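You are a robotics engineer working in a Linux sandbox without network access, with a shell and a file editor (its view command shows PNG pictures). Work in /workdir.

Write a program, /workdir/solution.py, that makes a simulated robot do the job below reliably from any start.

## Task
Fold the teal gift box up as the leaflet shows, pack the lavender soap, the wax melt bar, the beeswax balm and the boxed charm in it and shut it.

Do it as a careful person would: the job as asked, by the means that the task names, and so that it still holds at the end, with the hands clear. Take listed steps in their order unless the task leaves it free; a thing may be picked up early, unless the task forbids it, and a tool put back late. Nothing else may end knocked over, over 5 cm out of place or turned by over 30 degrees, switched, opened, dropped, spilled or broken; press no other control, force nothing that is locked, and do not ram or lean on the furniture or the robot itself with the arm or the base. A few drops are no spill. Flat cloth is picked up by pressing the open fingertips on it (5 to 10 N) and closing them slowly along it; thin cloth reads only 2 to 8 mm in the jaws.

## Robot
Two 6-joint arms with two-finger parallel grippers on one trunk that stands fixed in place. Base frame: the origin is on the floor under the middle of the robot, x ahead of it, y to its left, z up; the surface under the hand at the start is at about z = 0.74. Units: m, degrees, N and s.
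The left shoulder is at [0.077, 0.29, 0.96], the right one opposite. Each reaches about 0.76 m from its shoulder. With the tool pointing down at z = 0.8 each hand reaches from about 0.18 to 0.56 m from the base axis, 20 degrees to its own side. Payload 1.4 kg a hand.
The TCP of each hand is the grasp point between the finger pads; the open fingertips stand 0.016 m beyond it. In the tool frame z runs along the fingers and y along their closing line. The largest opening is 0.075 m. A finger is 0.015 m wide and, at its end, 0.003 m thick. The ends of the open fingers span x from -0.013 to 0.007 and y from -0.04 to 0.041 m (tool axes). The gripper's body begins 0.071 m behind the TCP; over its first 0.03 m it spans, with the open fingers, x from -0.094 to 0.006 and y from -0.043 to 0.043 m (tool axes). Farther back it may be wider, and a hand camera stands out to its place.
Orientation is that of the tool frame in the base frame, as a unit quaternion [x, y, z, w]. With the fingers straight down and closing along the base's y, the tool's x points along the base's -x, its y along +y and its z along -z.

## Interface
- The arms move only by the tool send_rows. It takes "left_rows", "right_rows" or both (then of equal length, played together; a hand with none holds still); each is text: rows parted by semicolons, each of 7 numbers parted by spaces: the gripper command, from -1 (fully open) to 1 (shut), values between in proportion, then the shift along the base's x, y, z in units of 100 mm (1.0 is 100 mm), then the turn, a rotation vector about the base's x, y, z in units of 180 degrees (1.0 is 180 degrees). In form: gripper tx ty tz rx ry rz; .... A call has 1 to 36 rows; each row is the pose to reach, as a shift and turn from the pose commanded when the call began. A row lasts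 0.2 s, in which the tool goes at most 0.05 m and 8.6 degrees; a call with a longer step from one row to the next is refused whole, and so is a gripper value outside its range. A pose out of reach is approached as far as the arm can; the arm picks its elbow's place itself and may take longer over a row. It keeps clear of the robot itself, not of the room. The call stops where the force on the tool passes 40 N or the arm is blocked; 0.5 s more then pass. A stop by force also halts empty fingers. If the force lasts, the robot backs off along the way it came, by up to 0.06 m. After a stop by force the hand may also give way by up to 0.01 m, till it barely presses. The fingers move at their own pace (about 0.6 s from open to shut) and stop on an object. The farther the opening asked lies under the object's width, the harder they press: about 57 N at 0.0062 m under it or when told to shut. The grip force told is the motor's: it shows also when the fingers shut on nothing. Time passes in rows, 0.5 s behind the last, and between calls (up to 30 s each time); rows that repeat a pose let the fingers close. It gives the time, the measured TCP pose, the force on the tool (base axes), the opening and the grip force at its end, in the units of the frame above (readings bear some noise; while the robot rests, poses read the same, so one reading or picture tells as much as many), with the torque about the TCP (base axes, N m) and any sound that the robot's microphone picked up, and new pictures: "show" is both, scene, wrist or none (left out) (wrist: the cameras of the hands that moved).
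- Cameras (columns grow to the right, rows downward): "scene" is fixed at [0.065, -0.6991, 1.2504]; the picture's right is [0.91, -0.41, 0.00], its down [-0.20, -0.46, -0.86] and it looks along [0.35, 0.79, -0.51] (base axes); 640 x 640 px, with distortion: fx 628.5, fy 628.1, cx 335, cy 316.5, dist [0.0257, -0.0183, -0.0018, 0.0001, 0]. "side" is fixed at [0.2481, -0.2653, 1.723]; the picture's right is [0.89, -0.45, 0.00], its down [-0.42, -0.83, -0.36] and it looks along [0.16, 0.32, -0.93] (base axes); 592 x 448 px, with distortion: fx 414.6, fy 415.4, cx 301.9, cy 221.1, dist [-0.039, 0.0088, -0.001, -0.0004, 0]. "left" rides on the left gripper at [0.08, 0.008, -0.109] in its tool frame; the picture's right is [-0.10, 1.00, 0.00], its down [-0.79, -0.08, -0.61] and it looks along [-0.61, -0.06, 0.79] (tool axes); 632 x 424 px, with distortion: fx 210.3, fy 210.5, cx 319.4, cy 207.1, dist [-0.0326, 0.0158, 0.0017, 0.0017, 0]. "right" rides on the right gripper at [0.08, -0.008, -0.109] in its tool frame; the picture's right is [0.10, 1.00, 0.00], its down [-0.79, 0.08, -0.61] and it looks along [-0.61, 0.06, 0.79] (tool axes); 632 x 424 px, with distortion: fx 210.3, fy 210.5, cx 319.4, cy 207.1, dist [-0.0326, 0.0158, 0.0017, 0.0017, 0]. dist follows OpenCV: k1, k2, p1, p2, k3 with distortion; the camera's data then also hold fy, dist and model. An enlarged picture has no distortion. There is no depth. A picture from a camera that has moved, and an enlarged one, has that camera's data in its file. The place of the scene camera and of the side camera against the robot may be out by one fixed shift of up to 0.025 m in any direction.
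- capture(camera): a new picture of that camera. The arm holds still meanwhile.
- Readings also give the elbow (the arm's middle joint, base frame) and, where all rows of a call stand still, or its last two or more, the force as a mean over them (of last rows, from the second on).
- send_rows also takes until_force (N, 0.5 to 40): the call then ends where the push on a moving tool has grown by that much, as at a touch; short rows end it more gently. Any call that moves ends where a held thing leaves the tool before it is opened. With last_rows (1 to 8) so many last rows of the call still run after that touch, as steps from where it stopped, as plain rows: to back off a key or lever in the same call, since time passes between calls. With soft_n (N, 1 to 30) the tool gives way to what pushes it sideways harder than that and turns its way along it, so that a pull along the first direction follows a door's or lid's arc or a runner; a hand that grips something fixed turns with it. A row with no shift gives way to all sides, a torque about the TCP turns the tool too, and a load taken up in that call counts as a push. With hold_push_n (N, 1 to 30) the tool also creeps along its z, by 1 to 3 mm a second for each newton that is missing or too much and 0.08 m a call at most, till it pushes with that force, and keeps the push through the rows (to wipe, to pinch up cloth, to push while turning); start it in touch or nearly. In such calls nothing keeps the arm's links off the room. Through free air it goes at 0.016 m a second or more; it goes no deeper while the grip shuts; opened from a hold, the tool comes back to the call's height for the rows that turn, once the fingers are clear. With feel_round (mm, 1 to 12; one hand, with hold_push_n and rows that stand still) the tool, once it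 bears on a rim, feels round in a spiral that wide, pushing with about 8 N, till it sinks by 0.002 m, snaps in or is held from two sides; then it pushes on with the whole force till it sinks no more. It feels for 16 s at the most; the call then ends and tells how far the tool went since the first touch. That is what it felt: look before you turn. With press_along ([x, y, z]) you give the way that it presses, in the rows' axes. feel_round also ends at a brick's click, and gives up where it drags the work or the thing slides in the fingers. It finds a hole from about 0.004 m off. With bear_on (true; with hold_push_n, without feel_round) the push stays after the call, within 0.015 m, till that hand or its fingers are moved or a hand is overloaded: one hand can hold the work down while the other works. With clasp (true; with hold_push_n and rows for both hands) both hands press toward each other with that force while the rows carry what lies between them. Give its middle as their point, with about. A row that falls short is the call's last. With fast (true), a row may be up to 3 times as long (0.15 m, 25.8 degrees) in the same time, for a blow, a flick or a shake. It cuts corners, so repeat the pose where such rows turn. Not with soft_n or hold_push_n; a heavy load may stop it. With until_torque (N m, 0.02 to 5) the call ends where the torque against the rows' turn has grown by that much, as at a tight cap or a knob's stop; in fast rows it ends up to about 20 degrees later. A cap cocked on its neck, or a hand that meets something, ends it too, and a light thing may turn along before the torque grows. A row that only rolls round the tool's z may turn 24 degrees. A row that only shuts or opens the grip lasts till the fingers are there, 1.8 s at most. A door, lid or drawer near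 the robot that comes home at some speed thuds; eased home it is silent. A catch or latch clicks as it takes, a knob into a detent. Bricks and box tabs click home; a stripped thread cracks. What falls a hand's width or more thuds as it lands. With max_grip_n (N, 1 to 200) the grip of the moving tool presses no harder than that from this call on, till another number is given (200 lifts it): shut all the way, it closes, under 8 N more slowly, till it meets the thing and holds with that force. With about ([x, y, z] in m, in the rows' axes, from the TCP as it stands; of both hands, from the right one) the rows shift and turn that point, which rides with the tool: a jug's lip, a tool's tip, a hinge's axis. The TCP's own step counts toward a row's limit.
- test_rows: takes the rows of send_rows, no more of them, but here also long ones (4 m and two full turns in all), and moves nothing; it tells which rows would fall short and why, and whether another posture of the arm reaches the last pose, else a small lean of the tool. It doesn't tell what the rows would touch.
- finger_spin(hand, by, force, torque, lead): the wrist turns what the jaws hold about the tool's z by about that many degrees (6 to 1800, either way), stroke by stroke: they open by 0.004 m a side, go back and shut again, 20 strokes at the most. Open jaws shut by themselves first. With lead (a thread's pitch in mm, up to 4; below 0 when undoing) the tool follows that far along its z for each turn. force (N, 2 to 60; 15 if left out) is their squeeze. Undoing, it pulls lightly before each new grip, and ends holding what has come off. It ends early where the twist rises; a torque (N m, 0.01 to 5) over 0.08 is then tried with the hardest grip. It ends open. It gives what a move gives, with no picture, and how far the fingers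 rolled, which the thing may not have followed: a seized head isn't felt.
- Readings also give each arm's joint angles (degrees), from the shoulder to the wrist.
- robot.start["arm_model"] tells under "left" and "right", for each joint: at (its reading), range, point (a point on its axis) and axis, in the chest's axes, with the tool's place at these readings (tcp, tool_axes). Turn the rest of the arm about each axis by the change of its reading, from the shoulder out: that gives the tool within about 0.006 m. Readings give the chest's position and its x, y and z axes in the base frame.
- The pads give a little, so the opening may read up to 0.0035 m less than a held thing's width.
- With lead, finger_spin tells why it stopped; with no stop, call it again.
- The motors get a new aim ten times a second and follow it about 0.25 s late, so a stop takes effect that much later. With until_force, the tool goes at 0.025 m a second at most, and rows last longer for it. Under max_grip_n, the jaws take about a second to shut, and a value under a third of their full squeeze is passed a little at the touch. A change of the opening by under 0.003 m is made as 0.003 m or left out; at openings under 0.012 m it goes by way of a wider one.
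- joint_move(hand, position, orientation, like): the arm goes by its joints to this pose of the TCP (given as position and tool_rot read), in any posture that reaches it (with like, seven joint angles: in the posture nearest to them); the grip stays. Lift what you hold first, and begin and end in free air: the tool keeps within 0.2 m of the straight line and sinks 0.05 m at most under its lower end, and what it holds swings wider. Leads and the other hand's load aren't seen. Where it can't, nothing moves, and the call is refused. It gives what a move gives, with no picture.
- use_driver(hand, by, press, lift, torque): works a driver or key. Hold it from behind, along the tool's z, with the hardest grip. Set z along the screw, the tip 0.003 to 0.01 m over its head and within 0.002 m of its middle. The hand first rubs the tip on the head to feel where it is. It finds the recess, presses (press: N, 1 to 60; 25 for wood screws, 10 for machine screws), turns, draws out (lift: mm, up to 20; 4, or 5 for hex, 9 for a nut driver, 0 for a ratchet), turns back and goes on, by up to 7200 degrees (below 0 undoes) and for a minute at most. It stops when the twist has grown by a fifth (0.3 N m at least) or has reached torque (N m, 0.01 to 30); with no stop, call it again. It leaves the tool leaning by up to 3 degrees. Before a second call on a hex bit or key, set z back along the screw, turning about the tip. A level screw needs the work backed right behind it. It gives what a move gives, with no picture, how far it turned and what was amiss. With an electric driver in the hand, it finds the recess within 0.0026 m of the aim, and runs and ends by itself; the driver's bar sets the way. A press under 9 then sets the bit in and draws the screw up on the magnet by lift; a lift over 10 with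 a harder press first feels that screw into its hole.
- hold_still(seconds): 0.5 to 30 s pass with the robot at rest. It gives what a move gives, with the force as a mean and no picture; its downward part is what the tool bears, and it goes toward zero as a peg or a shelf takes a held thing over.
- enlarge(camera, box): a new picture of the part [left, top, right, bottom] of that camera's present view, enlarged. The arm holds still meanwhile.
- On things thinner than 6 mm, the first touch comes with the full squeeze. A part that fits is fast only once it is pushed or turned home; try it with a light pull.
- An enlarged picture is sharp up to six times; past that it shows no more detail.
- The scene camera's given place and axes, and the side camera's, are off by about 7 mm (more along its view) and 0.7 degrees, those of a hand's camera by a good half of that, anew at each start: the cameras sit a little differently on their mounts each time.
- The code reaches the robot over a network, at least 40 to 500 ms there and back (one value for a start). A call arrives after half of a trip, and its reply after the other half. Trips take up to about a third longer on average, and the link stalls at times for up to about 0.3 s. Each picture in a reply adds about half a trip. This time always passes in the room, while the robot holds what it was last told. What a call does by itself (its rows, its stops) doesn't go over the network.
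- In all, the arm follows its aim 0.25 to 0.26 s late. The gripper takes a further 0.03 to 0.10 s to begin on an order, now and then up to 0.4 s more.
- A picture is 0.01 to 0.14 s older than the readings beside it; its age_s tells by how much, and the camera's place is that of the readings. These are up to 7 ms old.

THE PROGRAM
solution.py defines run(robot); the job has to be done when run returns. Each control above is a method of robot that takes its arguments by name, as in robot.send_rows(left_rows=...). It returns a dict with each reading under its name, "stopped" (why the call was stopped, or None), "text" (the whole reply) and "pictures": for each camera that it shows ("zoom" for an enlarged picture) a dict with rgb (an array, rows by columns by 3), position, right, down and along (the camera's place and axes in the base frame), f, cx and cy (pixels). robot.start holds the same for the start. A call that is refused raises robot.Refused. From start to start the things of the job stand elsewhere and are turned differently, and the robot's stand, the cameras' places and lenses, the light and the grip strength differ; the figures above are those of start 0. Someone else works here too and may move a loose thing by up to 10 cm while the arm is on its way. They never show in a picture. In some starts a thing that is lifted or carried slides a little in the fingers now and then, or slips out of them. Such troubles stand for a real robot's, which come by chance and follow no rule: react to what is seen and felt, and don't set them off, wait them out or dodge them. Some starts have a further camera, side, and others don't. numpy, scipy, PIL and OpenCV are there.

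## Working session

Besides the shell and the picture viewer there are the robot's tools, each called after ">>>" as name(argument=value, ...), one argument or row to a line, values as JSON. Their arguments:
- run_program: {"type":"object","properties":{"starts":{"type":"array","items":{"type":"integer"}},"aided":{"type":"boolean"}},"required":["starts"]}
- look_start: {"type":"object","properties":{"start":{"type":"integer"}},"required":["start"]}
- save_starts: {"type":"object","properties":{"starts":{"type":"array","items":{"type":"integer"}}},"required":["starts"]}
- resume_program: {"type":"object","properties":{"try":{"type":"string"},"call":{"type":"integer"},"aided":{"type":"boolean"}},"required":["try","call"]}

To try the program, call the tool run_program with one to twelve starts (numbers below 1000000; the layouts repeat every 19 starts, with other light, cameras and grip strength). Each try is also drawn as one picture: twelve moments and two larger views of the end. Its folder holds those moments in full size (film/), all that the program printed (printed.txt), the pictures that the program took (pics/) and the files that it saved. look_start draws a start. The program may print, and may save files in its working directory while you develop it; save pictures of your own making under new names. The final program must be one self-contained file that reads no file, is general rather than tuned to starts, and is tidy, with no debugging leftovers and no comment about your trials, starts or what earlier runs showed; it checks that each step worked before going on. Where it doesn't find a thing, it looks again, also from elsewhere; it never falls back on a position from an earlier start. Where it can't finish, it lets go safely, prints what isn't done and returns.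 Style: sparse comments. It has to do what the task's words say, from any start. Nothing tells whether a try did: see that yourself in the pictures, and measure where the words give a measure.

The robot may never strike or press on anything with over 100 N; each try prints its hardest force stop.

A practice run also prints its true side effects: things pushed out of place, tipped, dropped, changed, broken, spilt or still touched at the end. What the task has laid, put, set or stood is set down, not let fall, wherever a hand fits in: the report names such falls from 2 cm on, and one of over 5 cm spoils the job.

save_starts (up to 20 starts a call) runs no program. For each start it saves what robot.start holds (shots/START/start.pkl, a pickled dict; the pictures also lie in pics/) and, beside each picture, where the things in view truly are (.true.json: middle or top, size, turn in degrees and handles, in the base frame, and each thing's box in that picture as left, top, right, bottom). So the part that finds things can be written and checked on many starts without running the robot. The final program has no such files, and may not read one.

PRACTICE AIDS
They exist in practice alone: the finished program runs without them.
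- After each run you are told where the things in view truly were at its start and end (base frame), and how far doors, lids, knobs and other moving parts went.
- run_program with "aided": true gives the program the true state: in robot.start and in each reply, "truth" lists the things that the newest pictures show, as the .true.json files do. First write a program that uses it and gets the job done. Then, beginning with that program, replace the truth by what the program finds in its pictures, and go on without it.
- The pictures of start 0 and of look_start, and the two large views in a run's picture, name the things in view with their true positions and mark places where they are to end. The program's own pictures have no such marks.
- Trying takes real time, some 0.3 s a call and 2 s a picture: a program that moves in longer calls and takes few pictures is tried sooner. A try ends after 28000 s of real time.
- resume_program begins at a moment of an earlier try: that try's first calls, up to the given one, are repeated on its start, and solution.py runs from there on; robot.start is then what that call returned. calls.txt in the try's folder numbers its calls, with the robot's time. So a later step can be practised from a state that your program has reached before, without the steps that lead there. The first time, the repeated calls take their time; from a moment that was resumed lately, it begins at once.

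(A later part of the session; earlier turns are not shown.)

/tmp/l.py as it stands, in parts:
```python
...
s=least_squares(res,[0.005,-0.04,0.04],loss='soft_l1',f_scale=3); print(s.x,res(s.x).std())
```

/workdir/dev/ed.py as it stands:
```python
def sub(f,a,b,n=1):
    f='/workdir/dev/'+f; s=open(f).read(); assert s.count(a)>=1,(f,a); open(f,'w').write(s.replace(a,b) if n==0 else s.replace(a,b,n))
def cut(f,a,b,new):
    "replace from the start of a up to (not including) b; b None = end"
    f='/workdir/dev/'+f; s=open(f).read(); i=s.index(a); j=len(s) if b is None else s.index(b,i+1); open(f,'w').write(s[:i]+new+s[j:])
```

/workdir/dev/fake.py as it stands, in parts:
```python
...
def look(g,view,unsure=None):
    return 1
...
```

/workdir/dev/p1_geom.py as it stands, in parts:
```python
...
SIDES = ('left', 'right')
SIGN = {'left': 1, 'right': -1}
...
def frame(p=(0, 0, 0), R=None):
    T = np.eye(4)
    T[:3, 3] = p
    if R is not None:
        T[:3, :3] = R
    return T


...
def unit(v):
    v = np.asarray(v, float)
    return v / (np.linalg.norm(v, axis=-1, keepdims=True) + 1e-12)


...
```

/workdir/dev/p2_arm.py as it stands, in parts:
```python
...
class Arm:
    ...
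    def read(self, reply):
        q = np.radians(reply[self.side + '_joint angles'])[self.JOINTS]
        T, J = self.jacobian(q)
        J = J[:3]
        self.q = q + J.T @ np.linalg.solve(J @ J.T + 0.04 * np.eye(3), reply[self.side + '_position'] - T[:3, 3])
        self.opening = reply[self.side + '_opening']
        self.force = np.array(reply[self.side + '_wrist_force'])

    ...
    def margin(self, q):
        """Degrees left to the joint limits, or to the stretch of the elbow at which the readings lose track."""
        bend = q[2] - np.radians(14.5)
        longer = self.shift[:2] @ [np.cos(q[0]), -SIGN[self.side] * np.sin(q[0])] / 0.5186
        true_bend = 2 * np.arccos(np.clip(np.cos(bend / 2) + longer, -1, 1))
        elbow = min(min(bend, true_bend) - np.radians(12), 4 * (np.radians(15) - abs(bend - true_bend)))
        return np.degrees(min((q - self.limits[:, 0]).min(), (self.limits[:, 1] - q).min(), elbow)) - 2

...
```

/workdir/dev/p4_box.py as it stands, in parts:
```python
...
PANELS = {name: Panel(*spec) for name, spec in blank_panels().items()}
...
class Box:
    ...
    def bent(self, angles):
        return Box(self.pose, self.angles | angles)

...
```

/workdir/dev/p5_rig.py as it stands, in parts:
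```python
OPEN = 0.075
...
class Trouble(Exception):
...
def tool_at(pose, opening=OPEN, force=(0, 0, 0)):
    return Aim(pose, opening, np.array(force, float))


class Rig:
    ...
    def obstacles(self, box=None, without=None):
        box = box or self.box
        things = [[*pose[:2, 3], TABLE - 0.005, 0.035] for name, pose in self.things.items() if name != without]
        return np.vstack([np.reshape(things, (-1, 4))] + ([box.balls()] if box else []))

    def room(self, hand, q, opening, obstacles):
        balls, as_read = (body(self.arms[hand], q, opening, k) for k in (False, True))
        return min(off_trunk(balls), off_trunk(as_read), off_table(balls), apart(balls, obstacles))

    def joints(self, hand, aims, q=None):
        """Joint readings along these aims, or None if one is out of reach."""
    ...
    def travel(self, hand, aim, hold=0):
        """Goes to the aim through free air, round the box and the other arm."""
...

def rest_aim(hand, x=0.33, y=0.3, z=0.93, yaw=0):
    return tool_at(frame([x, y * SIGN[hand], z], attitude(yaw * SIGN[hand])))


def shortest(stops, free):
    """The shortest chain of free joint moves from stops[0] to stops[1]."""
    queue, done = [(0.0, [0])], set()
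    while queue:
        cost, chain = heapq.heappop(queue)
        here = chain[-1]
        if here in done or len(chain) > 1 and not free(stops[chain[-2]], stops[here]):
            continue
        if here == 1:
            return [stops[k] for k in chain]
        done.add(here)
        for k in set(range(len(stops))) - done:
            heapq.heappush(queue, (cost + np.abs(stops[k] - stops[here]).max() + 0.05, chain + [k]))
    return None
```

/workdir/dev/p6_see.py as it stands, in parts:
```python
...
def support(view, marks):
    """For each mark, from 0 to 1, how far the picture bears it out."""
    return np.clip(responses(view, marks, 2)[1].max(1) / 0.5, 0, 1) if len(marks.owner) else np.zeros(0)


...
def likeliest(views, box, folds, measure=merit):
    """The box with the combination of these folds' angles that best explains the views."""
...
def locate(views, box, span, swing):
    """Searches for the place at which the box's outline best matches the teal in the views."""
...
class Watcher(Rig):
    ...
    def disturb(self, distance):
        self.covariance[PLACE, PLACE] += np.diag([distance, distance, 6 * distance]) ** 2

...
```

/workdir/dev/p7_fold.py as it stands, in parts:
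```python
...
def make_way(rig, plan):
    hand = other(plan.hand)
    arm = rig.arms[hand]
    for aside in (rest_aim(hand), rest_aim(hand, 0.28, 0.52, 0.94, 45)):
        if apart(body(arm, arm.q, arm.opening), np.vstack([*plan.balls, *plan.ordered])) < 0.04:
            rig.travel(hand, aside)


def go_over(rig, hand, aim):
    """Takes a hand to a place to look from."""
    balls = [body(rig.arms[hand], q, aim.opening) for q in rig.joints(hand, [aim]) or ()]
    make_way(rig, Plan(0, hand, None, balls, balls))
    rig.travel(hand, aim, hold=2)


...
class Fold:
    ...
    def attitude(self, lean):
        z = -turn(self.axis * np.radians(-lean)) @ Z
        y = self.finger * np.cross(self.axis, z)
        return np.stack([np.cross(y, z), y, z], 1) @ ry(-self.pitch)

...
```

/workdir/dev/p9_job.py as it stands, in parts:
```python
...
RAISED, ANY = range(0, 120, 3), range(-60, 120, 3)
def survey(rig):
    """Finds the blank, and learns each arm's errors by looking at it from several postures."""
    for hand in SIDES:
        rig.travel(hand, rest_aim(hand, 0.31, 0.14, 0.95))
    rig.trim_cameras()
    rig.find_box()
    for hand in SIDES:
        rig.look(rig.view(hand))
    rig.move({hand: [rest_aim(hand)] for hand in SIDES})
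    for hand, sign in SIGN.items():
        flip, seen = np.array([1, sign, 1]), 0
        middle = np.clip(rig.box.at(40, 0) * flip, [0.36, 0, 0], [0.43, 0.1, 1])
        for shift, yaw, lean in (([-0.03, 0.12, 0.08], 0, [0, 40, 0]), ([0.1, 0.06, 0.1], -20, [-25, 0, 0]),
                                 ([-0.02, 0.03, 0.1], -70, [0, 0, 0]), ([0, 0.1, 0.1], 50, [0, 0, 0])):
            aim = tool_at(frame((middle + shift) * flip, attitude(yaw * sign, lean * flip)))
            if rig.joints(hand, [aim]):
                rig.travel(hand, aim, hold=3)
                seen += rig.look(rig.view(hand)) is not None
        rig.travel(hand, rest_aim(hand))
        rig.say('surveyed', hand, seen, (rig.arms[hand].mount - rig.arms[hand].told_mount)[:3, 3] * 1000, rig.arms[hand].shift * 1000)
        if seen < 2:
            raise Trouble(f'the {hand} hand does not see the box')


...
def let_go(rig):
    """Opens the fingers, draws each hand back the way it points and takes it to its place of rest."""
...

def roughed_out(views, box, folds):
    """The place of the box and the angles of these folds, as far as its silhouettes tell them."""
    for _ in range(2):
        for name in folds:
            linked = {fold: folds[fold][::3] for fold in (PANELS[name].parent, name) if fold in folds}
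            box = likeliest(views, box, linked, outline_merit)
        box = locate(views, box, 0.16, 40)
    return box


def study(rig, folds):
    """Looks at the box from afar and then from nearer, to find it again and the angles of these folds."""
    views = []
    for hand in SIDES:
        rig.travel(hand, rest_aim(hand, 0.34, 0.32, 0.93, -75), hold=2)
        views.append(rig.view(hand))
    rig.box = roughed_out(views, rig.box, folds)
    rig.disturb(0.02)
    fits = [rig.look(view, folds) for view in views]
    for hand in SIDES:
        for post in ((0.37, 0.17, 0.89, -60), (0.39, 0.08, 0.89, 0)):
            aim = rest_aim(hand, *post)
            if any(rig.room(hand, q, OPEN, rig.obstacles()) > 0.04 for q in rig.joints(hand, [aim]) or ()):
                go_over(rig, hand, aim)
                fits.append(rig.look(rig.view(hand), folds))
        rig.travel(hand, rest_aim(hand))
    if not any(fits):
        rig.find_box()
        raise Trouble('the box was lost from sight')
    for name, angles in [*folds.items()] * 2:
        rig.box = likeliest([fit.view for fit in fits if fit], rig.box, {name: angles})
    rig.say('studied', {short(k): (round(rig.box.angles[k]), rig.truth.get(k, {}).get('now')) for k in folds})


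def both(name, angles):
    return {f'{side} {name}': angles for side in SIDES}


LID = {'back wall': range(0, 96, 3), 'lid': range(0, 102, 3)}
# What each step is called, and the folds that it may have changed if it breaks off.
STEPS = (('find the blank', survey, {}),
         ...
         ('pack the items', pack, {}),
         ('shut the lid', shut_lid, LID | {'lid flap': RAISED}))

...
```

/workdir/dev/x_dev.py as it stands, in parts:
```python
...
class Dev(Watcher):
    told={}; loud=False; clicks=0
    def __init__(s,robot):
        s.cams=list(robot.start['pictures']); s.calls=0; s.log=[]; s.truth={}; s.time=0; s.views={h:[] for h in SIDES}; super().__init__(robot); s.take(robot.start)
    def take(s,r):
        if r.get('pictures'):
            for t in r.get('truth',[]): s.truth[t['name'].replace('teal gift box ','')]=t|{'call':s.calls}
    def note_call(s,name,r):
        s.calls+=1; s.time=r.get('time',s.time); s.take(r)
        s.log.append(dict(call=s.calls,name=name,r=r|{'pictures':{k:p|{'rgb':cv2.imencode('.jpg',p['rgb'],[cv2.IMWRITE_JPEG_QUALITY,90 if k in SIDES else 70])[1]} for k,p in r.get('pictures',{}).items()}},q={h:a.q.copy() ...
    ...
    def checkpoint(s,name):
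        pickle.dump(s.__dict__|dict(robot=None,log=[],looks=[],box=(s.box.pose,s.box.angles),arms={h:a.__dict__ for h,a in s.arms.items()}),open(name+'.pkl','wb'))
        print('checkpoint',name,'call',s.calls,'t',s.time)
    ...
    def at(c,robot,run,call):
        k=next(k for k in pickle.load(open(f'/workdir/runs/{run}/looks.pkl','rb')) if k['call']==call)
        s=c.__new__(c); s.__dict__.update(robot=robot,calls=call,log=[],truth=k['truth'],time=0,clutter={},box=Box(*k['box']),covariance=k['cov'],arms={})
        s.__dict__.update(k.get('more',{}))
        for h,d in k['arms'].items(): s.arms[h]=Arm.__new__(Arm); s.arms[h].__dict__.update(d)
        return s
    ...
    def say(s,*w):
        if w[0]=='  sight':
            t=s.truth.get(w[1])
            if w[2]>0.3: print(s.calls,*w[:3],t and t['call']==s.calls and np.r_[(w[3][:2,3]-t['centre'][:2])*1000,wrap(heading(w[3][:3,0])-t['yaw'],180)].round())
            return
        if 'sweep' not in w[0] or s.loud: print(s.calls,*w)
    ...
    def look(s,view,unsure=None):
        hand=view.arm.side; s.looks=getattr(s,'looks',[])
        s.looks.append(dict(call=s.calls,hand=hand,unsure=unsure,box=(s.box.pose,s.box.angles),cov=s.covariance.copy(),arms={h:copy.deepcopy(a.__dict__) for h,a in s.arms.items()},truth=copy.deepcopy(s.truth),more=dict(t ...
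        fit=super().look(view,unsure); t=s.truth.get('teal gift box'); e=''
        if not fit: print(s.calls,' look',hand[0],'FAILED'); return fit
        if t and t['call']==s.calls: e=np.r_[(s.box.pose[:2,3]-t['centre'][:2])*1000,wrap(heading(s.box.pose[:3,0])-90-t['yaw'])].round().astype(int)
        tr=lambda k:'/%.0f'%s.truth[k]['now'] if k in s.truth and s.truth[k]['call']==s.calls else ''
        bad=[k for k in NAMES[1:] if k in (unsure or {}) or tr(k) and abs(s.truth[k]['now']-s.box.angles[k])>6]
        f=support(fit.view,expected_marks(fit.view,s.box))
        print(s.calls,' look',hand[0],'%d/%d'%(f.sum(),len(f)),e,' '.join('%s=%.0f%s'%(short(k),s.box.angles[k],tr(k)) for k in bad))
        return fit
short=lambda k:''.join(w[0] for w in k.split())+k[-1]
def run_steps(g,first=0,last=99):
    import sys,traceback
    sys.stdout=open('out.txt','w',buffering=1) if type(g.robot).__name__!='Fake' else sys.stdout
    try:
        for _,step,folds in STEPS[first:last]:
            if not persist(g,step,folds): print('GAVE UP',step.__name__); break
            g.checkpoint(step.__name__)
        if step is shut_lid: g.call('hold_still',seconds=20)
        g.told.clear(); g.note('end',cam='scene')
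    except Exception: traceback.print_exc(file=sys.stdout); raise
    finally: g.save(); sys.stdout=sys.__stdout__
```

```bash
cd /workdir/dev; cat > /tmp/e.py <<'E'
import sys; sys.path.insert(0,'/workdir/dev')
from ed import *
cut('p5_rig.py',"def rest_aim","def shortest",'''def post(hand, x, y, z, yaw=0, lean=0, opening=OPEN):
    """A pose, given for the left hand and mirrored for the right; the hand leans back and outward."""
    sign = SIGN[hand]
    return tool_at(frame([x, sign * y, z], attitude(sign * yaw, lean * unit([-1, sign, 0]))), opening)


def rest_aim(hand):
    return post(hand, 0.33, 0.3, 0.93)


''')
sub('p7_fold.py',"rest_aim(hand, 0.28, 0.52, 0.94, 45)","post(hand, 0.28, 0.52, 0.94, 45)")
sub('p9_job.py',"rest_aim(hand, 0.31, 0.14, 0.95)","post(hand, 0.31, 0.14, 0.95)")
cut('p9_job.py',"def roughed_out","def both",'''def roughed_out(views, box, folds):
    """The place of the box and the angles of these folds, as far as its silhouettes tell them."""
    for _ in range(2):
        for name in folds:
            linked = {fold: [box.angles[fold], *folds[fold][::3]] for fold in (PANELS[name].parent, name) if fold in folds}
            box = likeliest(views, box, linked, outline_merit)
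        box = locate(views, box, 0.16, 40)
    return box


def study(rig, folds):
    """Looks at the box from afar and then from nearer, to find it again and the angles of these folds."""
    views = []
    for hand, place in itertools.product(SIDES, ((0.27, 0.18, 1.0, 0, 35), (0.42, 0.3, 0.89, -60, 50))):
        go_over(rig, hand, post(hand, *place, opening=0))
        views.append(rig.view(hand))
    rig.box = roughed_out(views, rig.box, folds)
    rig.disturb(0.02)
    fits = [rig.look(view, folds) for view in views]
    for hand in SIDES:
        aim = post(hand, 0.35, 0.08, 0.91, -30, 25, 0)
        if any(fits) and any(rig.room(hand, q, 0, rig.obstacles()) > 0.04 for q in rig.joints(hand, [aim]) or ()):
            go_over(rig, hand, aim)
            fits.append(rig.look(rig.view(hand), folds))
        rig.travel(hand, rest_aim(hand))
    views = [fit.view for fit in fits if fit]
    if not views:
        raise Trouble('the box is lost from sight')
    for name, angles in [*folds.items()] * 2:
        rig.box = likeliest(views, rig.box, {name: [rig.box.angles[name], *angles]})
    for view in views:
        rig.look(view)
    rig.say('studied', len(views), ' '.join('%s=%.0f/%.0f' % (short(k), rig.box.angles[k], rig.truth.get(k, {}).get('now', -99)) for k in folds))


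''')
sub('p9_job.py',"""LID = {'back wall': range(0, 96, 3), 'lid': range(0, 102, 3)}
""","""LID = {'back wall': range(0, 96, 3), 'lid': range(0, 102, 3), 'lid flap': range(-21, 105, 3)}
""")
sub('p9_job.py',"LID | {'lid flap': RAISED}","LID")
sub('x_dev.py',"def run_steps(g,first=0,last=99):","def run_steps(g,first=0,last=99,audit=False):")
sub('x_dev.py',"""            g.checkpoint(step.__name__)
""","""            g.checkpoint(step.__name__)
            if audit and folds and step is not shut_lid:
                keep=g.box.angles; g.box=g.box.bent({k:0 for k in folds}) if step is not raise_back else g.box; g.quiet=True
                try: study(g,folds)
                except Trouble as t: print('AUDIT',t); let_go(g)
                g.box=g.box.bent(keep); g.quiet=False
""")
sub('x_dev.py',"        f=support(fit.view","        if s.quiet: return fit\n        f=support(fit.view")
sub('x_dev.py',"told={}; loud=False","told={}; quiet=loud=False")
open('/workdir/dev/e17.py','w').write("def run(robot): run_steps(Dev(robot),audit=True)\n")
E
python3 /tmp/e.py && sh bx.sh e17 && cat > q2.py <<'E'
exec(open('/workdir/dev/v0.py').read())
for run,c in (('066_start5',64),('066_start2',459)):
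  g=Dev.at(None,run,c)
  for h in SIDES: print([(lambda j:j and round(g.arms[h].margin(j[0])))(g.joints(h,[post(h,*p)])) for p in ((0.27, 0.18, 1.0, 0, 35), (0.42, 0.3, 0.89, -60, 50),(0.35, 0.08, 0.91, -30, 25),(0.28, 0.52, 0.94, 45),(0.31, 0.14, 0.95))])
E
python3 q2.py; python3 fake.py 2 13 5 | cut -c1-100
```

```text
[33, 39, 28, 13, 10]
[37, 39, 50, 19, 18]
[38, 39, 43, 20, 20]
[35, 41, 31, 13, 11]
===== 13
14 shift lavender soap left Carry 0.98 [0.33 0.33 0.74]
24 shift wax melt bar left Draw -0.22 [0.26 0.28 0.74]
28 shift wax melt bar left Carry 0.9 [0.48 0.33 0.74]
38 shift boxed charm right Carry 0.83 [ 0.33 -0.43  0.74]
48 shift beeswax balm right Carry 0.25 [ 0.48 -0.43  0.74]
time 126.00000000000001 58 18
===== 5
14 shift lavender soap right Carry 0.71 [ 0.48 -0.43  0.74]
26 shift boxed charm right Carry 0.86 [ 0.33 -0.48  0.74]
36 shift beeswax balm right Carry -0.18 [ 0.43 -0.52  0.74]
time 106.60000000000004 46 13
```

>>> run_program(
  starts=[1,4,5,7,8,9,10,11,12,13,14,17],
  aided=true,
)

```text
start 1: the program ran to its end; ended at 134 s after 161 calls; force stops 0; side effects: none; picture: runs/067_start1/film.png
truly, at the start (base frame, m): teal gift box middle [0.321, 0.095, 0.741], turned -108.0 degrees; lavender soap middle [0.514, 0.29, 0.749], turned 64.0 degrees; teal gift box inside top [0.323, 0.095, 0.743], turned -108.0 degrees; wax melt bar middle [0.379, 0.326, 0.748], turned -154.0 degrees; beeswax balm middle [0.261, -0.265, 0.749], turned -57.0 degrees; boxed charm middle [0.303, -0.178, 0.748], turned -28.0 degrees; teal gift box right side middle [0.286, -0.013, 0.741], turned to 0.0 degrees (shut 90.0, open 0.0); teal gift box right front ear middle [0.189, 0.019, 0.741], turned to -0.0 degrees (shut 90.0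, open 0.0); teal gift box right back ear middle [0.379, -0.044, 0.741], turned to 0.0 degrees (shut 90.0, open 0.0); teal gift box left side middle [0.357, 0.204, 0.741], turned to 0.0 degrees (shut 90.0, open 0.0); teal gift box left front ear middle [0.261, 0.235, 0.741], turned to -0.0 degrees (shut 90.0, open 0.0); teal gift box front wall middle [0.227, 0.126, 0.741], turned to -0.0 degrees (shut 90.0, open 0.0); teal gift box back wall middle [0.416, 0.064, 0.741], turned to -0.0 degrees (shut 90.0, open 0.0); teal gift box left back ear middle [0.451, 0.172, 0.741], turned to 0.0 degrees (shut 90.0, open 0.0); teal gift box wall top middle [0.203, 0.135, 0.741], turned to -0.0 degrees (shut 90.0, open 0.0); teal gift box right lid wing middle [0.475, -0.065, 0.741], turned to 0.0 degrees (shut 90.0, open 0.0)
truly, at the end (base frame, m): teal gift box middle [0.321, 0.095, 0.741], turned -108.0 degrees; lavender soap middle [0.514, 0.29, 0.749], turned 64.0 degrees; teal gift box inside top [0.323, 0.095, 0.743], turned -108.0 degrees; wax melt bar middle [0.379, 0.326, 0.748], turned -154.0 degrees; beeswax balm middle [0.261, -0.265, 0.749], turned -57.0 degrees; boxed charm middle [0.303, -0.178, 0.748], turned -28.0 degrees; teal gift box left front ear middle [0.261, 0.235, 0.741], turned to -0.0 degrees (shut 90.0, open 0.0); teal gift box left side middle [0.357, 0.204, 0.741], turned to 0.0 degrees (shut 90.0, open 0.0); teal gift box left back ear middle [0.451, 0.172, 0.741], turned to 0.0 degrees (shut 90.0, open 0.0); teal gift box front wall middle [0.227, 0.126, 0.741], turned to -0.0 degrees (shut 90.0, open 0.0); teal gift box wall top middle [0.203, 0.135, 0.741], turned to -0.0 degrees (shut 90.0, open 0.0); teal gift box inner wall middle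 [0.179, 0.143, 0.741], turned to 0.0 degrees (shut 90.0, open 0.0); teal gift box back wall middle [0.416, 0.064, 0.741], turned to -0.0 degrees (shut 90.0, open 0.0); teal gift box right back ear middle [0.379, -0.044, 0.741], turned to 0.0 degrees (shut 90.0, open 0.0); teal gift box left lid wing middle [0.54, 0.132, 0.741], turned to 0.0 degrees (shut 90.0, open 0.0); teal gift box right lid wing middle [0.475, -0.065, 0.741], turned to 0.0 degrees (shut 90.0, open 0.0)
truly, parts that move: teal gift box right side turns from 90 (shut) to 0 (open) degrees: 0 at the start, 0 to 0 on the way, 0 at the end; teal gift box right front ear turns from 90 (shut) to 0 (open) degrees: -0 at the start, -0 to -0 on the way, -0 at the end; teal gift box right back ear turns from 90 (shut) to 0 (open) degrees: 0 at the start, 0 to 0 on the way, 0 at the end; teal gift box left side turns from 90 (shut) to 0 (open) degrees: 0 at the start, 0 to 0 on the way, 0 at the end; teal gift box left front ear turns from 90 (shut) to 0 (open) degrees: -0 at the start, -0 to -0 on the way, -0 at the end; teal gift box front wall turns from 90 (shut) to 0 (open) degrees: -0 at the start, -0 to -0 on the way, -0 at the end; teal gift box back wall turns from 90 (shut) to 0 (open) degrees: -0 at the start, -0 to -0 on the way, -0 at the end; teal gift box left back ear turns from 90 (shut) to 0 (open) degrees: 0 at the start, 0 to 0 on the way, 0 at the end

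start 4: the program ran to its end; ended at 1406 s after 677 calls; force stops 0; side effects: none; picture: runs/067_start4/film.png
truly, at the start (base frame, m): teal gift box middle [0.482, 0.142, 0.741], turned -80.0 degrees; lavender soap middle [0.374, 0.319, 0.749], turned -54.0 degrees; teal gift box inside top [0.483, 0.142, 0.743], turned -80.0 degrees; wax melt bar middle [0.449, 0.444, 0.748], turned 8.0 degrees; beeswax balm middle [0.573, -0.12, 0.749], turned -119.0 degrees; boxed charm middle [0.439, -0.072, 0.748], turned 48.0 degrees; teal gift box left front ear middle [0.362, 0.236, 0.741], turned to -0.0 degrees (shut 90.0, open 0.0); teal gift box inner wall middle [0.333, 0.116, 0.741], turned to 0.0 degrees (shut 90.0, open 0.0); teal gift box wall top middle [0.358, 0.12, 0.741], turned to -0.0 degrees (shut 90.0, open 0.0); teal gift box left side middle [0.462, 0.254, 0.741], turned to 0.0 degrees (shut 90.0, open 0.0); teal gift box front wall middle [0.384, 0.124, 0.741], turned to -0.0 degrees (shut 90.0, open 0.0); teal gift box left back ear middle [0.559, 0.271, 0.741], turned to 0.0 degrees (shut 90.0, open 0.0); teal gift box right front ear middle [0.401, 0.012, 0.741], turned to -0.0 degrees (shut 90.0, open 0.0); teal gift box back wall middle [0.579, 0.159, 0.741], turned to -0.0 degrees (shut 90.0, open 0.0); teal gift box right side middle [0.501, 0.029, 0.741], turned to 0.0 degrees (shut 90.0, open 0.0)
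truly, at the end (base frame, m): teal gift box middle [0.385, 0.018, 0.741], turned 179.0 degrees; teal gift box inside top [0.385, 0.016, 0.743], turned 179.0 degrees; beeswax balm middle [0.426, -0.009, 0.752], turned -121.0 degrees; boxed charm middle [0.341, 0.045, 0.751], turned 0.0 degrees; teal gift box wall top middle [0.385, 0.091, 0.787], turned to 82.1 degrees (shut 90.0, open 0.0); teal gift box right front ear middle [0.322, 0.092, 0.764], turned to 89.6 degrees (shut 90.0, open 0.0); teal gift box front wall middle [0.385, 0.094, 0.764], turned to 89.4 degrees (shut 90.0, open 0.0); teal gift box inner wall middle [0.385, 0.087, 0.765], turned to 96.9 degrees (shut 90.0, open 0.0); teal gift box lid flap middle [0.385, 0.083, 0.768], turned to 86.8 degrees (shut 90.0, open 0.0); teal gift box back wall middle [0.384, -0.06, 0.764], turned to 87.2 degrees (shut 90.0, open 0.0); teal gift box lid middle [0.385, 0.01, 0.787], turned to 92.7 degrees (shut 90.0, open 0.0); teal gift box right side middle [0.293, 0.018, 0.764], turned to 90.1 degrees (shut 90.0, open 0.0); teal gift box right lid wing middle [0.3, 0.014, 0.77], turned to 98.1 degrees (shut 90.0, open 0.0); teal gift box left side middle [0.476, 0.017, 0.764], turned to 89.1 degrees (shut 90.0, open 0.0)
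truly, parts that move: teal gift box left front ear turns from 90 (shut) to 0 (open) degrees: -0 at the start, -75 to 138.6 on the way, 89.6 at the end; teal gift box inner wall turns from 90 (shut) to 0 (open) degrees: 0 at the start, 0 to 100.8 on the way, 96.9 at the end; teal gift box wall top turns from 90 (shut) to 0 (open) degrees: -0 at the start, -0 to 96.4 on the way, 82.1 at the end; teal gift box left side turns from 90 (shut) to 0 (open) degrees: 0 at the start, 0 to 159.6 on the way, 89.1 at the end; teal gift box front wall turns from 90 (shut) to 0 (open) degrees: -0 at the start, -0 to 90.7 on the way, 89.4 at the end; teal gift box left back ear turns from 90 (shut) to 0 (open) degrees: 0 at the start, -74.9 to 140.1 on the way, 89.4 at the end; teal gift box right front ear turns from 90 (shut) to 0 (open) degrees: -0 at the start, -72.9 to 142.4 on the way, 89.6 at the end; teal gift box back wall turns from 90 (shut) to 0 (open) degrees: -0 at the start, -1.6 to 90.5 on the way, 87.2 at the end

start 5: the program ran to its end; ended at 541 s after 288 calls; force stops 0; side effects: none; picture: runs/067_start5/film.png
truly, at the start (base frame, m): teal gift box middle [0.455, 0.135, 0.741], turned 160.0 degrees; lavender soap middle [0.278, 0.155, 0.749], turned 156.0 degrees; teal gift box inside top [0.454, 0.134, 0.743], turned 160.0 degrees; wax melt bar middle [0.326, 0.434, 0.748], turned -28.0 degrees; beeswax balm middle [0.262, -0.348, 0.749], turned -55.0 degrees; boxed charm middle [0.308, -0.193, 0.748], turned 180.0 degrees; teal gift box right lid wing middle [0.29, -0.014, 0.741], turned to 0.0 degrees (shut 90.0, open 0.0); teal gift box right side middle [0.347, 0.174, 0.741], turned to 0.0 degrees (shut 90.0, open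 0.0); teal gift box lid flap middle [0.358, -0.131, 0.741], turned to 0.0 degrees (shut 90.0, open 0.0); teal gift box lid middle [0.389, -0.046, 0.741], turned to 0.0 degrees (shut 90.0, open 0.0); teal gift box right front ear middle [0.382, 0.27, 0.741], turned to -0.0 degrees (shut 90.0, open 0.0); teal gift box right back ear middle [0.314, 0.081, 0.741], turned to 0.0 degrees (shut 90.0, open 0.0); teal gift box back wall middle [0.421, 0.042, 0.741], turned to -0.0 degrees (shut 90.0, open 0.0); teal gift box front wall middle [0.489, 0.229, 0.741], turned to -0.0 degrees (shut 90.0, open 0.0); teal gift box wall top middle [0.497, 0.253, 0.741], turned to -0.0 degrees (shut 90.0, open 0.0); teal gift box inner wall middle [0.506, 0.277, 0.741], turned to 0.0 degrees (shut 90.0, open 0.0)
truly, at the end (base frame, m): teal gift box middle [0.347, 0.003, 0.742], turned -166.0 degrees; lavender soap middle [0.47, -0.431, 0.749], turned 0.0 degrees; teal gift box inside top [0.348, 0.002, 0.743], turned -166.0 degrees; wax melt bar middle [0.326, 0.434, 0.748], turned -28.0 degrees; beeswax balm middle [0.303, -0.376, 0.749], turned -38.0 degrees; boxed charm middle [0.327, -0.479, 0.748], turned 179.0 degrees; teal gift box lid flap middle [0.414, -0.271, 0.741], turned to 0.0 degrees (shut 90.0, open 0.0); teal gift box right lid wing middle [0.293, -0.212, 0.742], turned to 0.0 degrees (shut 90.0, open 0.0); teal gift box lid middle [0.393, -0.184, 0.742], turned to 0.0 degrees (shut 90.0, open 0.0); teal gift box inner wall middle [0.312, 0.15, 0.742], turned to 0.0 degrees (shut 90.0, open 0.0); teal gift box wall top middle [0.318, 0.125, 0.742], turned to 0.0 degrees (shut 90.0, open 0.0); teal gift box front wall middle [0.324, 0.1, 0.742], turned to 0.0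 degrees (shut 90.0, open 0.0); teal gift box left front ear middle [0.434, 0.129, 0.742], turned to 0.0 degrees (shut 90.0, open 0.0); teal gift box right back ear middle [0.26, -0.119, 0.742], turned to 0.0 degrees (shut 90.0, open 0.0); teal gift box back wall middle [0.371, -0.093, 0.742], turned to -0.0 degrees (shut 90.0, open 0.0); teal gift box left lid wing middle [0.495, -0.162, 0.742], turned to 0.0 degrees (shut 90.0, open 0.0)
truly, parts that move: teal gift box right lid wing turns from 90 (shut) to 0 (open) degrees: 0 at the start, 0 to 0 on the way, 0 at the end; teal gift box right side turns from 90 (shut) to 0 (open) degrees: 0 at the start, 0 to 0 on the way, 0 at the end; teal gift box lid flap turns from 90 (shut) to 0 (open) degrees: 0 at the start, 0 to 0 on the way, 0 at the end; teal gift box lid turns from 90 (shut) to 0 (open) degrees: 0 at the start, 0 to 0 on the way, 0 at the end; teal gift box right front ear turns from 90 (shut) to 0 (open) degrees: -0 at the start, -0 to -0 on the way, 0 at the end; teal gift box right back ear turns from 90 (shut) to 0 (open) degrees: 0 at the start, 0 to 0 on the way, 0 at the end; teal gift box back wall turns from 90 (shut) to 0 (open) degrees: -0 at the start, -0 to -0 on the way, -0 at the end; teal gift box front wall turns from 90 (shut) to 0 (open) degrees: -0 at the start, -0 to -0 on the way, 0 at the end

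start 7: the program ran to its end; ended at 1605 s after 766 calls; force stops 0; side effects: none; picture: runs/067_start7/film.png
truly, at the start (base frame, m): teal gift box middle [0.457, 0.132, 0.741], turned -113.0 degrees; lavender soap middle [0.707, 0.303, 0.749], turned 79.0 degrees; teal gift box inside top [0.459, 0.132, 0.743], turned -113.0 degrees; wax melt bar middle [0.43, 0.363, 0.748], turned 57.0 degrees; beeswax balm middle [0.419, -0.232, 0.749], turned 100.0 degrees; boxed charm middle [0.402, -0.069, 0.748], turned -81.0 degrees; teal gift box inner wall middle [0.318, 0.191, 0.741], turned to 0.0 degrees (shut 90.0, open 0.0); teal gift box wall top middle [0.342, 0.181, 0.741], turned to -0.0 degrees (shut 90.0, open 0.0); teal gift box right front ear middle [0.319, 0.067, 0.741], turned to -0.0 degrees (shut 90.0, open 0.0); teal gift box left front ear middle [0.408, 0.277, 0.741], turned to -0.0 degrees (shut 90.0, open 0.0); teal gift box front wall middle [0.366, 0.171, 0.741], turned to -0.0 degrees (shut 90.0, open 0.0); teal gift box right side middle [0.413, 0.027, 0.741], turned to 0.0 degrees (shut 90.0, open 0.0); teal gift box left side middle [0.502, 0.238, 0.741], turned to 0.0 degrees (shut 90.0, open 0.0); teal gift box right back ear middle [0.504, -0.011, 0.741], turned to 0.0 degrees (shut 90.0, open 0.0); teal gift box left back ear middle [0.592, 0.199, 0.741], turned to 0.0 degrees (shut 90.0, open 0.0); teal gift box back wall middle [0.549, 0.094, 0.741], turned to -0.0 degrees (shut 90.0, open 0.0)
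truly, at the end (base frame, m): teal gift box middle [0.387, 0.026, 0.741], turned 179.0 degrees; teal gift box inside top [0.387, 0.024, 0.743], turned 179.0 degrees; beeswax balm middle [0.425, -0.002, 0.752], turned 99.0 degrees; boxed charm middle [0.345, 0.051, 0.751], turned 180.0 degrees; teal gift box wall top middle [0.388, 0.099, 0.787], turned to 82.1 degrees (shut 90.0, open 0.0); teal gift box right front ear middle [0.325, 0.1, 0.764], turned to 89.6 degrees (shut 90.0, open 0.0); teal gift box front wall middle [0.388, 0.102, 0.764], turned to 89.4 degrees (shut 90.0, open 0.0); teal gift box inner wall middle [0.388, 0.095, 0.765], turned to 96.9 degrees (shut 90.0, open 0.0); teal gift box lid flap middle [0.388, 0.091, 0.768], turned to 86.6 degrees (shut 90.0, open 0.0); teal gift box right back ear middle [0.32, -0.047, 0.764], turned to 89.4 degrees (shut 90.0, open 0.0); teal gift box back wall middle [0.386, -0.052, 0.764], turned to 87.2 degrees (shut 90.0, open 0.0); teal gift box lid middle [0.387, 0.019, 0.786], turned to 92.9 degrees (shut 90.0, open 0.0); teal gift box right side middle [0.295, 0.027, 0.764], turned to 90.1 degrees (shut 90.0, open 0.0); teal gift box right lid wing middle [0.303, 0.022, 0.769], turned to 100.6 degrees (shut 90.0, open 0.0); teal gift box left side middle [0.478, 0.025, 0.764], turned to 90.1 degrees (shut 90.0, open 0.0)
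truly, parts that move: teal gift box inner wall turns from 90 (shut) to 0 (open) degrees: 0 at the start, 0 to 107.1 on the way, 96.9 at the end; teal gift box wall top turns from 90 (shut) to 0 (open) degrees: -0 at the start, -0 to 97.2 on the way, 82.1 at the end; teal gift box right front ear turns from 90 (shut) to 0 (open) degrees: -0 at the start, -75.3 to 140.6 on the way, 89.6 at the end; teal gift box left front ear turns from 90 (shut) to 0 (open) degrees: -0 at the start, -72.8 to 137.7 on the way, 89.6 at the end; teal gift box front wall turns from 90 (shut) to 0 (open) degrees: -0 at the start, -0.1 to 90.6 on the way, 89.4 at the end; teal gift box right side turns from 90 (shut) to 0 (open) degrees: 0 at the start, 0 to 159.7 on the way, 90.1 at the end; teal gift box left side turns from 90 (shut) to 0 (open) degrees: 0 at the start, 0 to 158.9 on the way, 90.1 at the end; teal gift box right back ear turns from 90 (shut) to 0 (open) degrees: 0 at the start, -75.3 to 153.5 on the way, 89.4 at the end

start 8: the program ran to its end; ended at 1557 s after 691 calls; force stops 1, the hardest at 40 N; side effects: none; picture: runs/067_start8/film.png
truly, at the start (base frame, m): teal gift box middle [0.431, 0.062, 0.741], turned -120.0 degrees; lavender soap middle [0.514, 0.23, 0.749], turned 2.0 degrees; teal gift box inside top [0.433, 0.061, 0.743], turned -120.0 degrees; wax melt bar middle [0.505, 0.354, 0.748], turned 85.0 degrees; beeswax balm middle [0.339, -0.151, 0.749], turned -134.0 degrees; boxed charm middle [0.564, -0.248, 0.748], turned -47.0 degrees; teal gift box right front ear middle [0.287, 0.013, 0.741], turned to -0.0 degrees (shut 90.0, open 0.0); teal gift box right side middle [0.375, -0.037, 0.741], turned to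 0.0 degrees (shut 90.0, open 0.0); teal gift box front wall middle [0.345, 0.111, 0.741], turned to -0.0 degrees (shut 90.0, open 0.0); teal gift box wall top middle [0.322, 0.124, 0.741], turned to -0.0 degrees (shut 90.0, open 0.0); teal gift box inner wall middle [0.3, 0.136, 0.741], turned to 0.0 degrees (shut 90.0, open 0.0); teal gift box right back ear middle [0.461, -0.086, 0.741], turned to 0.0 degrees (shut 90.0, open 0.0); teal gift box back wall middle [0.518, 0.013, 0.741], turned to -0.0 degrees (shut 90.0, open 0.0); teal gift box right lid wing middle [0.551, -0.125, 0.741], turned to 0.0 degrees (shut 90.0, open 0.0); teal gift box left front ear middle [0.399, 0.211, 0.741], turned to -0.0 degrees (shut 90.0, open 0.0); teal gift box left side middle [0.488, 0.161, 0.741], turned to 0.0 degrees (shut 90.0, open 0.0)
truly, at the end (base frame, m): teal gift box middle [0.387, 0.022, 0.741], turned 177.0 degrees; teal gift box inside top [0.387, 0.02, 0.743], turned 177.0 degrees; beeswax balm middle [0.425, -0.005, 0.752], turned -138.0 degrees; boxed charm middle [0.345, 0.051, 0.751], turned -1.0 degrees; teal gift box wall top middle [0.391, 0.095, 0.787], turned to 85.7 degrees (shut 90.0, open 0.0); teal gift box right front ear middle [0.328, 0.098, 0.764], turned to 89.6 degrees (shut 90.0, open 0.0); teal gift box front wall middle [0.391, 0.098, 0.764], turned to 89.4 degrees (shut 90.0, open 0.0); teal gift box inner wall middle [0.391, 0.091, 0.765], turned to 93.4 degrees (shut 90.0, open 0.0); teal gift box lid flap middle [0.391, 0.087, 0.768], turned to 86.6 degrees (shut 90.0, open 0.0); teal gift box back wall middle [0.383, -0.056, 0.764], turned to 87.3 degrees (shut 90.0, open 0.0); teal gift box right back ear middle [0.317, -0.048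, 0.764], turned to 89.4 degrees (shut 90.0, open 0.0); teal gift box right side middle [0.296, 0.026, 0.764], turned to 89.2 degrees (shut 90.0, open 0.0); teal gift box right lid wing middle [0.303, 0.022, 0.769], turned to 99.8 degrees (shut 90.0, open 0.0); teal gift box lid middle [0.387, 0.015, 0.786], turned to 93.0 degrees (shut 90.0, open 0.0); teal gift box left side middle [0.478, 0.017, 0.764], turned to 90.4 degrees (shut 90.0, open 0.0)
truly, parts that move: teal gift box right front ear turns from 90 (shut) to 0 (open) degrees: -0 at the start, -74.6 to 140.3 on the way, 89.6 at the end; teal gift box right side turns from 90 (shut) to 0 (open) degrees: 0 at the start, 0 to 159.4 on the way, 89.2 at the end; teal gift box front wall turns from 90 (shut) to 0 (open) degrees: -0 at the start, -0 to 90.6 on the way, 89.4 at the end; teal gift box wall top turns from 90 (shut) to 0 (open) degrees: -0 at the start, -0.1 to 97.4 on the way, 85.7 at the end; teal gift box inner wall turns from 90 (shut) to 0 (open) degrees: 0 at the start, -0.1 to 110.7 on the way, 93.4 at the end; teal gift box right back ear turns from 90 (shut) to 0 (open) degrees: 0 at the start, -74.5 to 145.3 on the way, 89.4 at the end; teal gift box back wall turns from 90 (shut) to 0 (open) degrees: -0 at the start, -1.8 to 90.5 on the way, 87.3 at the end; teal gift box right lid wing turns from 90 (shut) to 0 (open) degrees: 0 at the start, 0 to 172 on the way, 99.8 at the end

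start 9: the program ran to its end; ended at 1356 s after 656 calls; force stops 0; side effects: none; picture: runs/067_start9/film.png
truly, at the start (base frame, m): teal gift box middle [0.475, 0.052, 0.741], turned 114.0 degrees; lavender soap middle [0.36, 0.277, 0.749], turned -22.0 degrees; teal gift box inside top [0.473, 0.052, 0.743], turned 114.0 degrees; wax melt bar middle [0.355, 0.432, 0.748], turned -111.0 degrees; beeswax balm middle [0.566, -0.187, 0.749], turned -43.0 degrees; boxed charm middle [0.474, -0.262, 0.748], turned 74.0 degrees; teal gift box lid flap middle [0.217, -0.063, 0.741], turned to -0.0 degrees (shut 90.0, open 0.0); teal gift box lid middle [0.299, -0.027, 0.741], turned to -0.0 degrees (shut 90.0, open 0.0); teal gift box right back ear middle [0.338, 0.116, 0.741], turned to 0.0 degrees (shut 90.0, open 0.0); teal gift box left lid wing middle [0.339, -0.123, 0.741], turned to 0.0 degrees (shut 90.0, open 0.0); teal gift box right lid wing middle [0.253, 0.067, 0.741], turned to 0.0 degrees (shut 90.0, open 0.0); teal gift box right side middle [0.428, 0.156, 0.741], turned to 0.0 degrees (shut 90.0, open 0.0); teal gift box back wall middle [0.384, 0.012, 0.741], turned to -0.0 degrees (shut 90.0, open 0.0); teal gift box left back ear middle [0.432, -0.092, 0.741], turned to 0.0 degrees (shut 90.0, open 0.0); teal gift box right front ear middle [0.521, 0.198, 0.741], turned to -0.0 degrees (shut 90.0, open 0.0); teal gift box left side middle [0.522, -0.052, 0.741], turned to 0.0 degrees (shut 90.0, open 0.0)
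truly, at the end (base frame, m): teal gift box middle [0.387, 0.019, 0.741], turned 179.0 degrees; teal gift box inside top [0.387, 0.018, 0.743], turned 179.0 degrees; beeswax balm middle [0.427, -0.008, 0.752], turned -44.0 degrees; boxed charm middle [0.343, 0.047, 0.751], turned 2.0 degrees; teal gift box wall top middle [0.389, 0.093, 0.787], turned to 81.8 degrees (shut 90.0, open 0.0); teal gift box right front ear middle [0.325, 0.094, 0.764], turned to 89.6 degrees (shut 90.0, open 0.0); teal gift box front wall middle [0.389, 0.096, 0.764], turned to 89.4 degrees (shut 90.0, open 0.0); teal gift box inner wall middle [0.389, 0.089, 0.765], turned to 97.2 degrees (shut 90.0, open 0.0); teal gift box lid flap middle [0.388, 0.085, 0.768], turned to 86.6 degrees (shut 90.0, open 0.0); teal gift box left front ear middle [0.451, 0.092, 0.764], turned to 89.6 degrees (shut 90.0, open 0.0); teal gift box right back ear middle [0.32, -0.053, 0.764], turned to 89.4 degrees (shut 90.0, open 0.0); teal gift box back wall middle [0.386, -0.058, 0.764], turned to 87.3 degrees (shut 90.0, open 0.0); teal gift box left back ear middle [0.452, -0.055, 0.764], turned to 89.4 degrees (shut 90.0, open 0.0); teal gift box right side middle [0.295, 0.021, 0.764], turned to 89.2 degrees (shut 90.0, open 0.0); teal gift box lid middle [0.387, 0.012, 0.786], turned to 92.9 degrees (shut 90.0, open 0.0); teal gift box right lid wing middle [0.303, 0.017, 0.769], turned to 100.2 degrees (shut 90.0, open 0.0)
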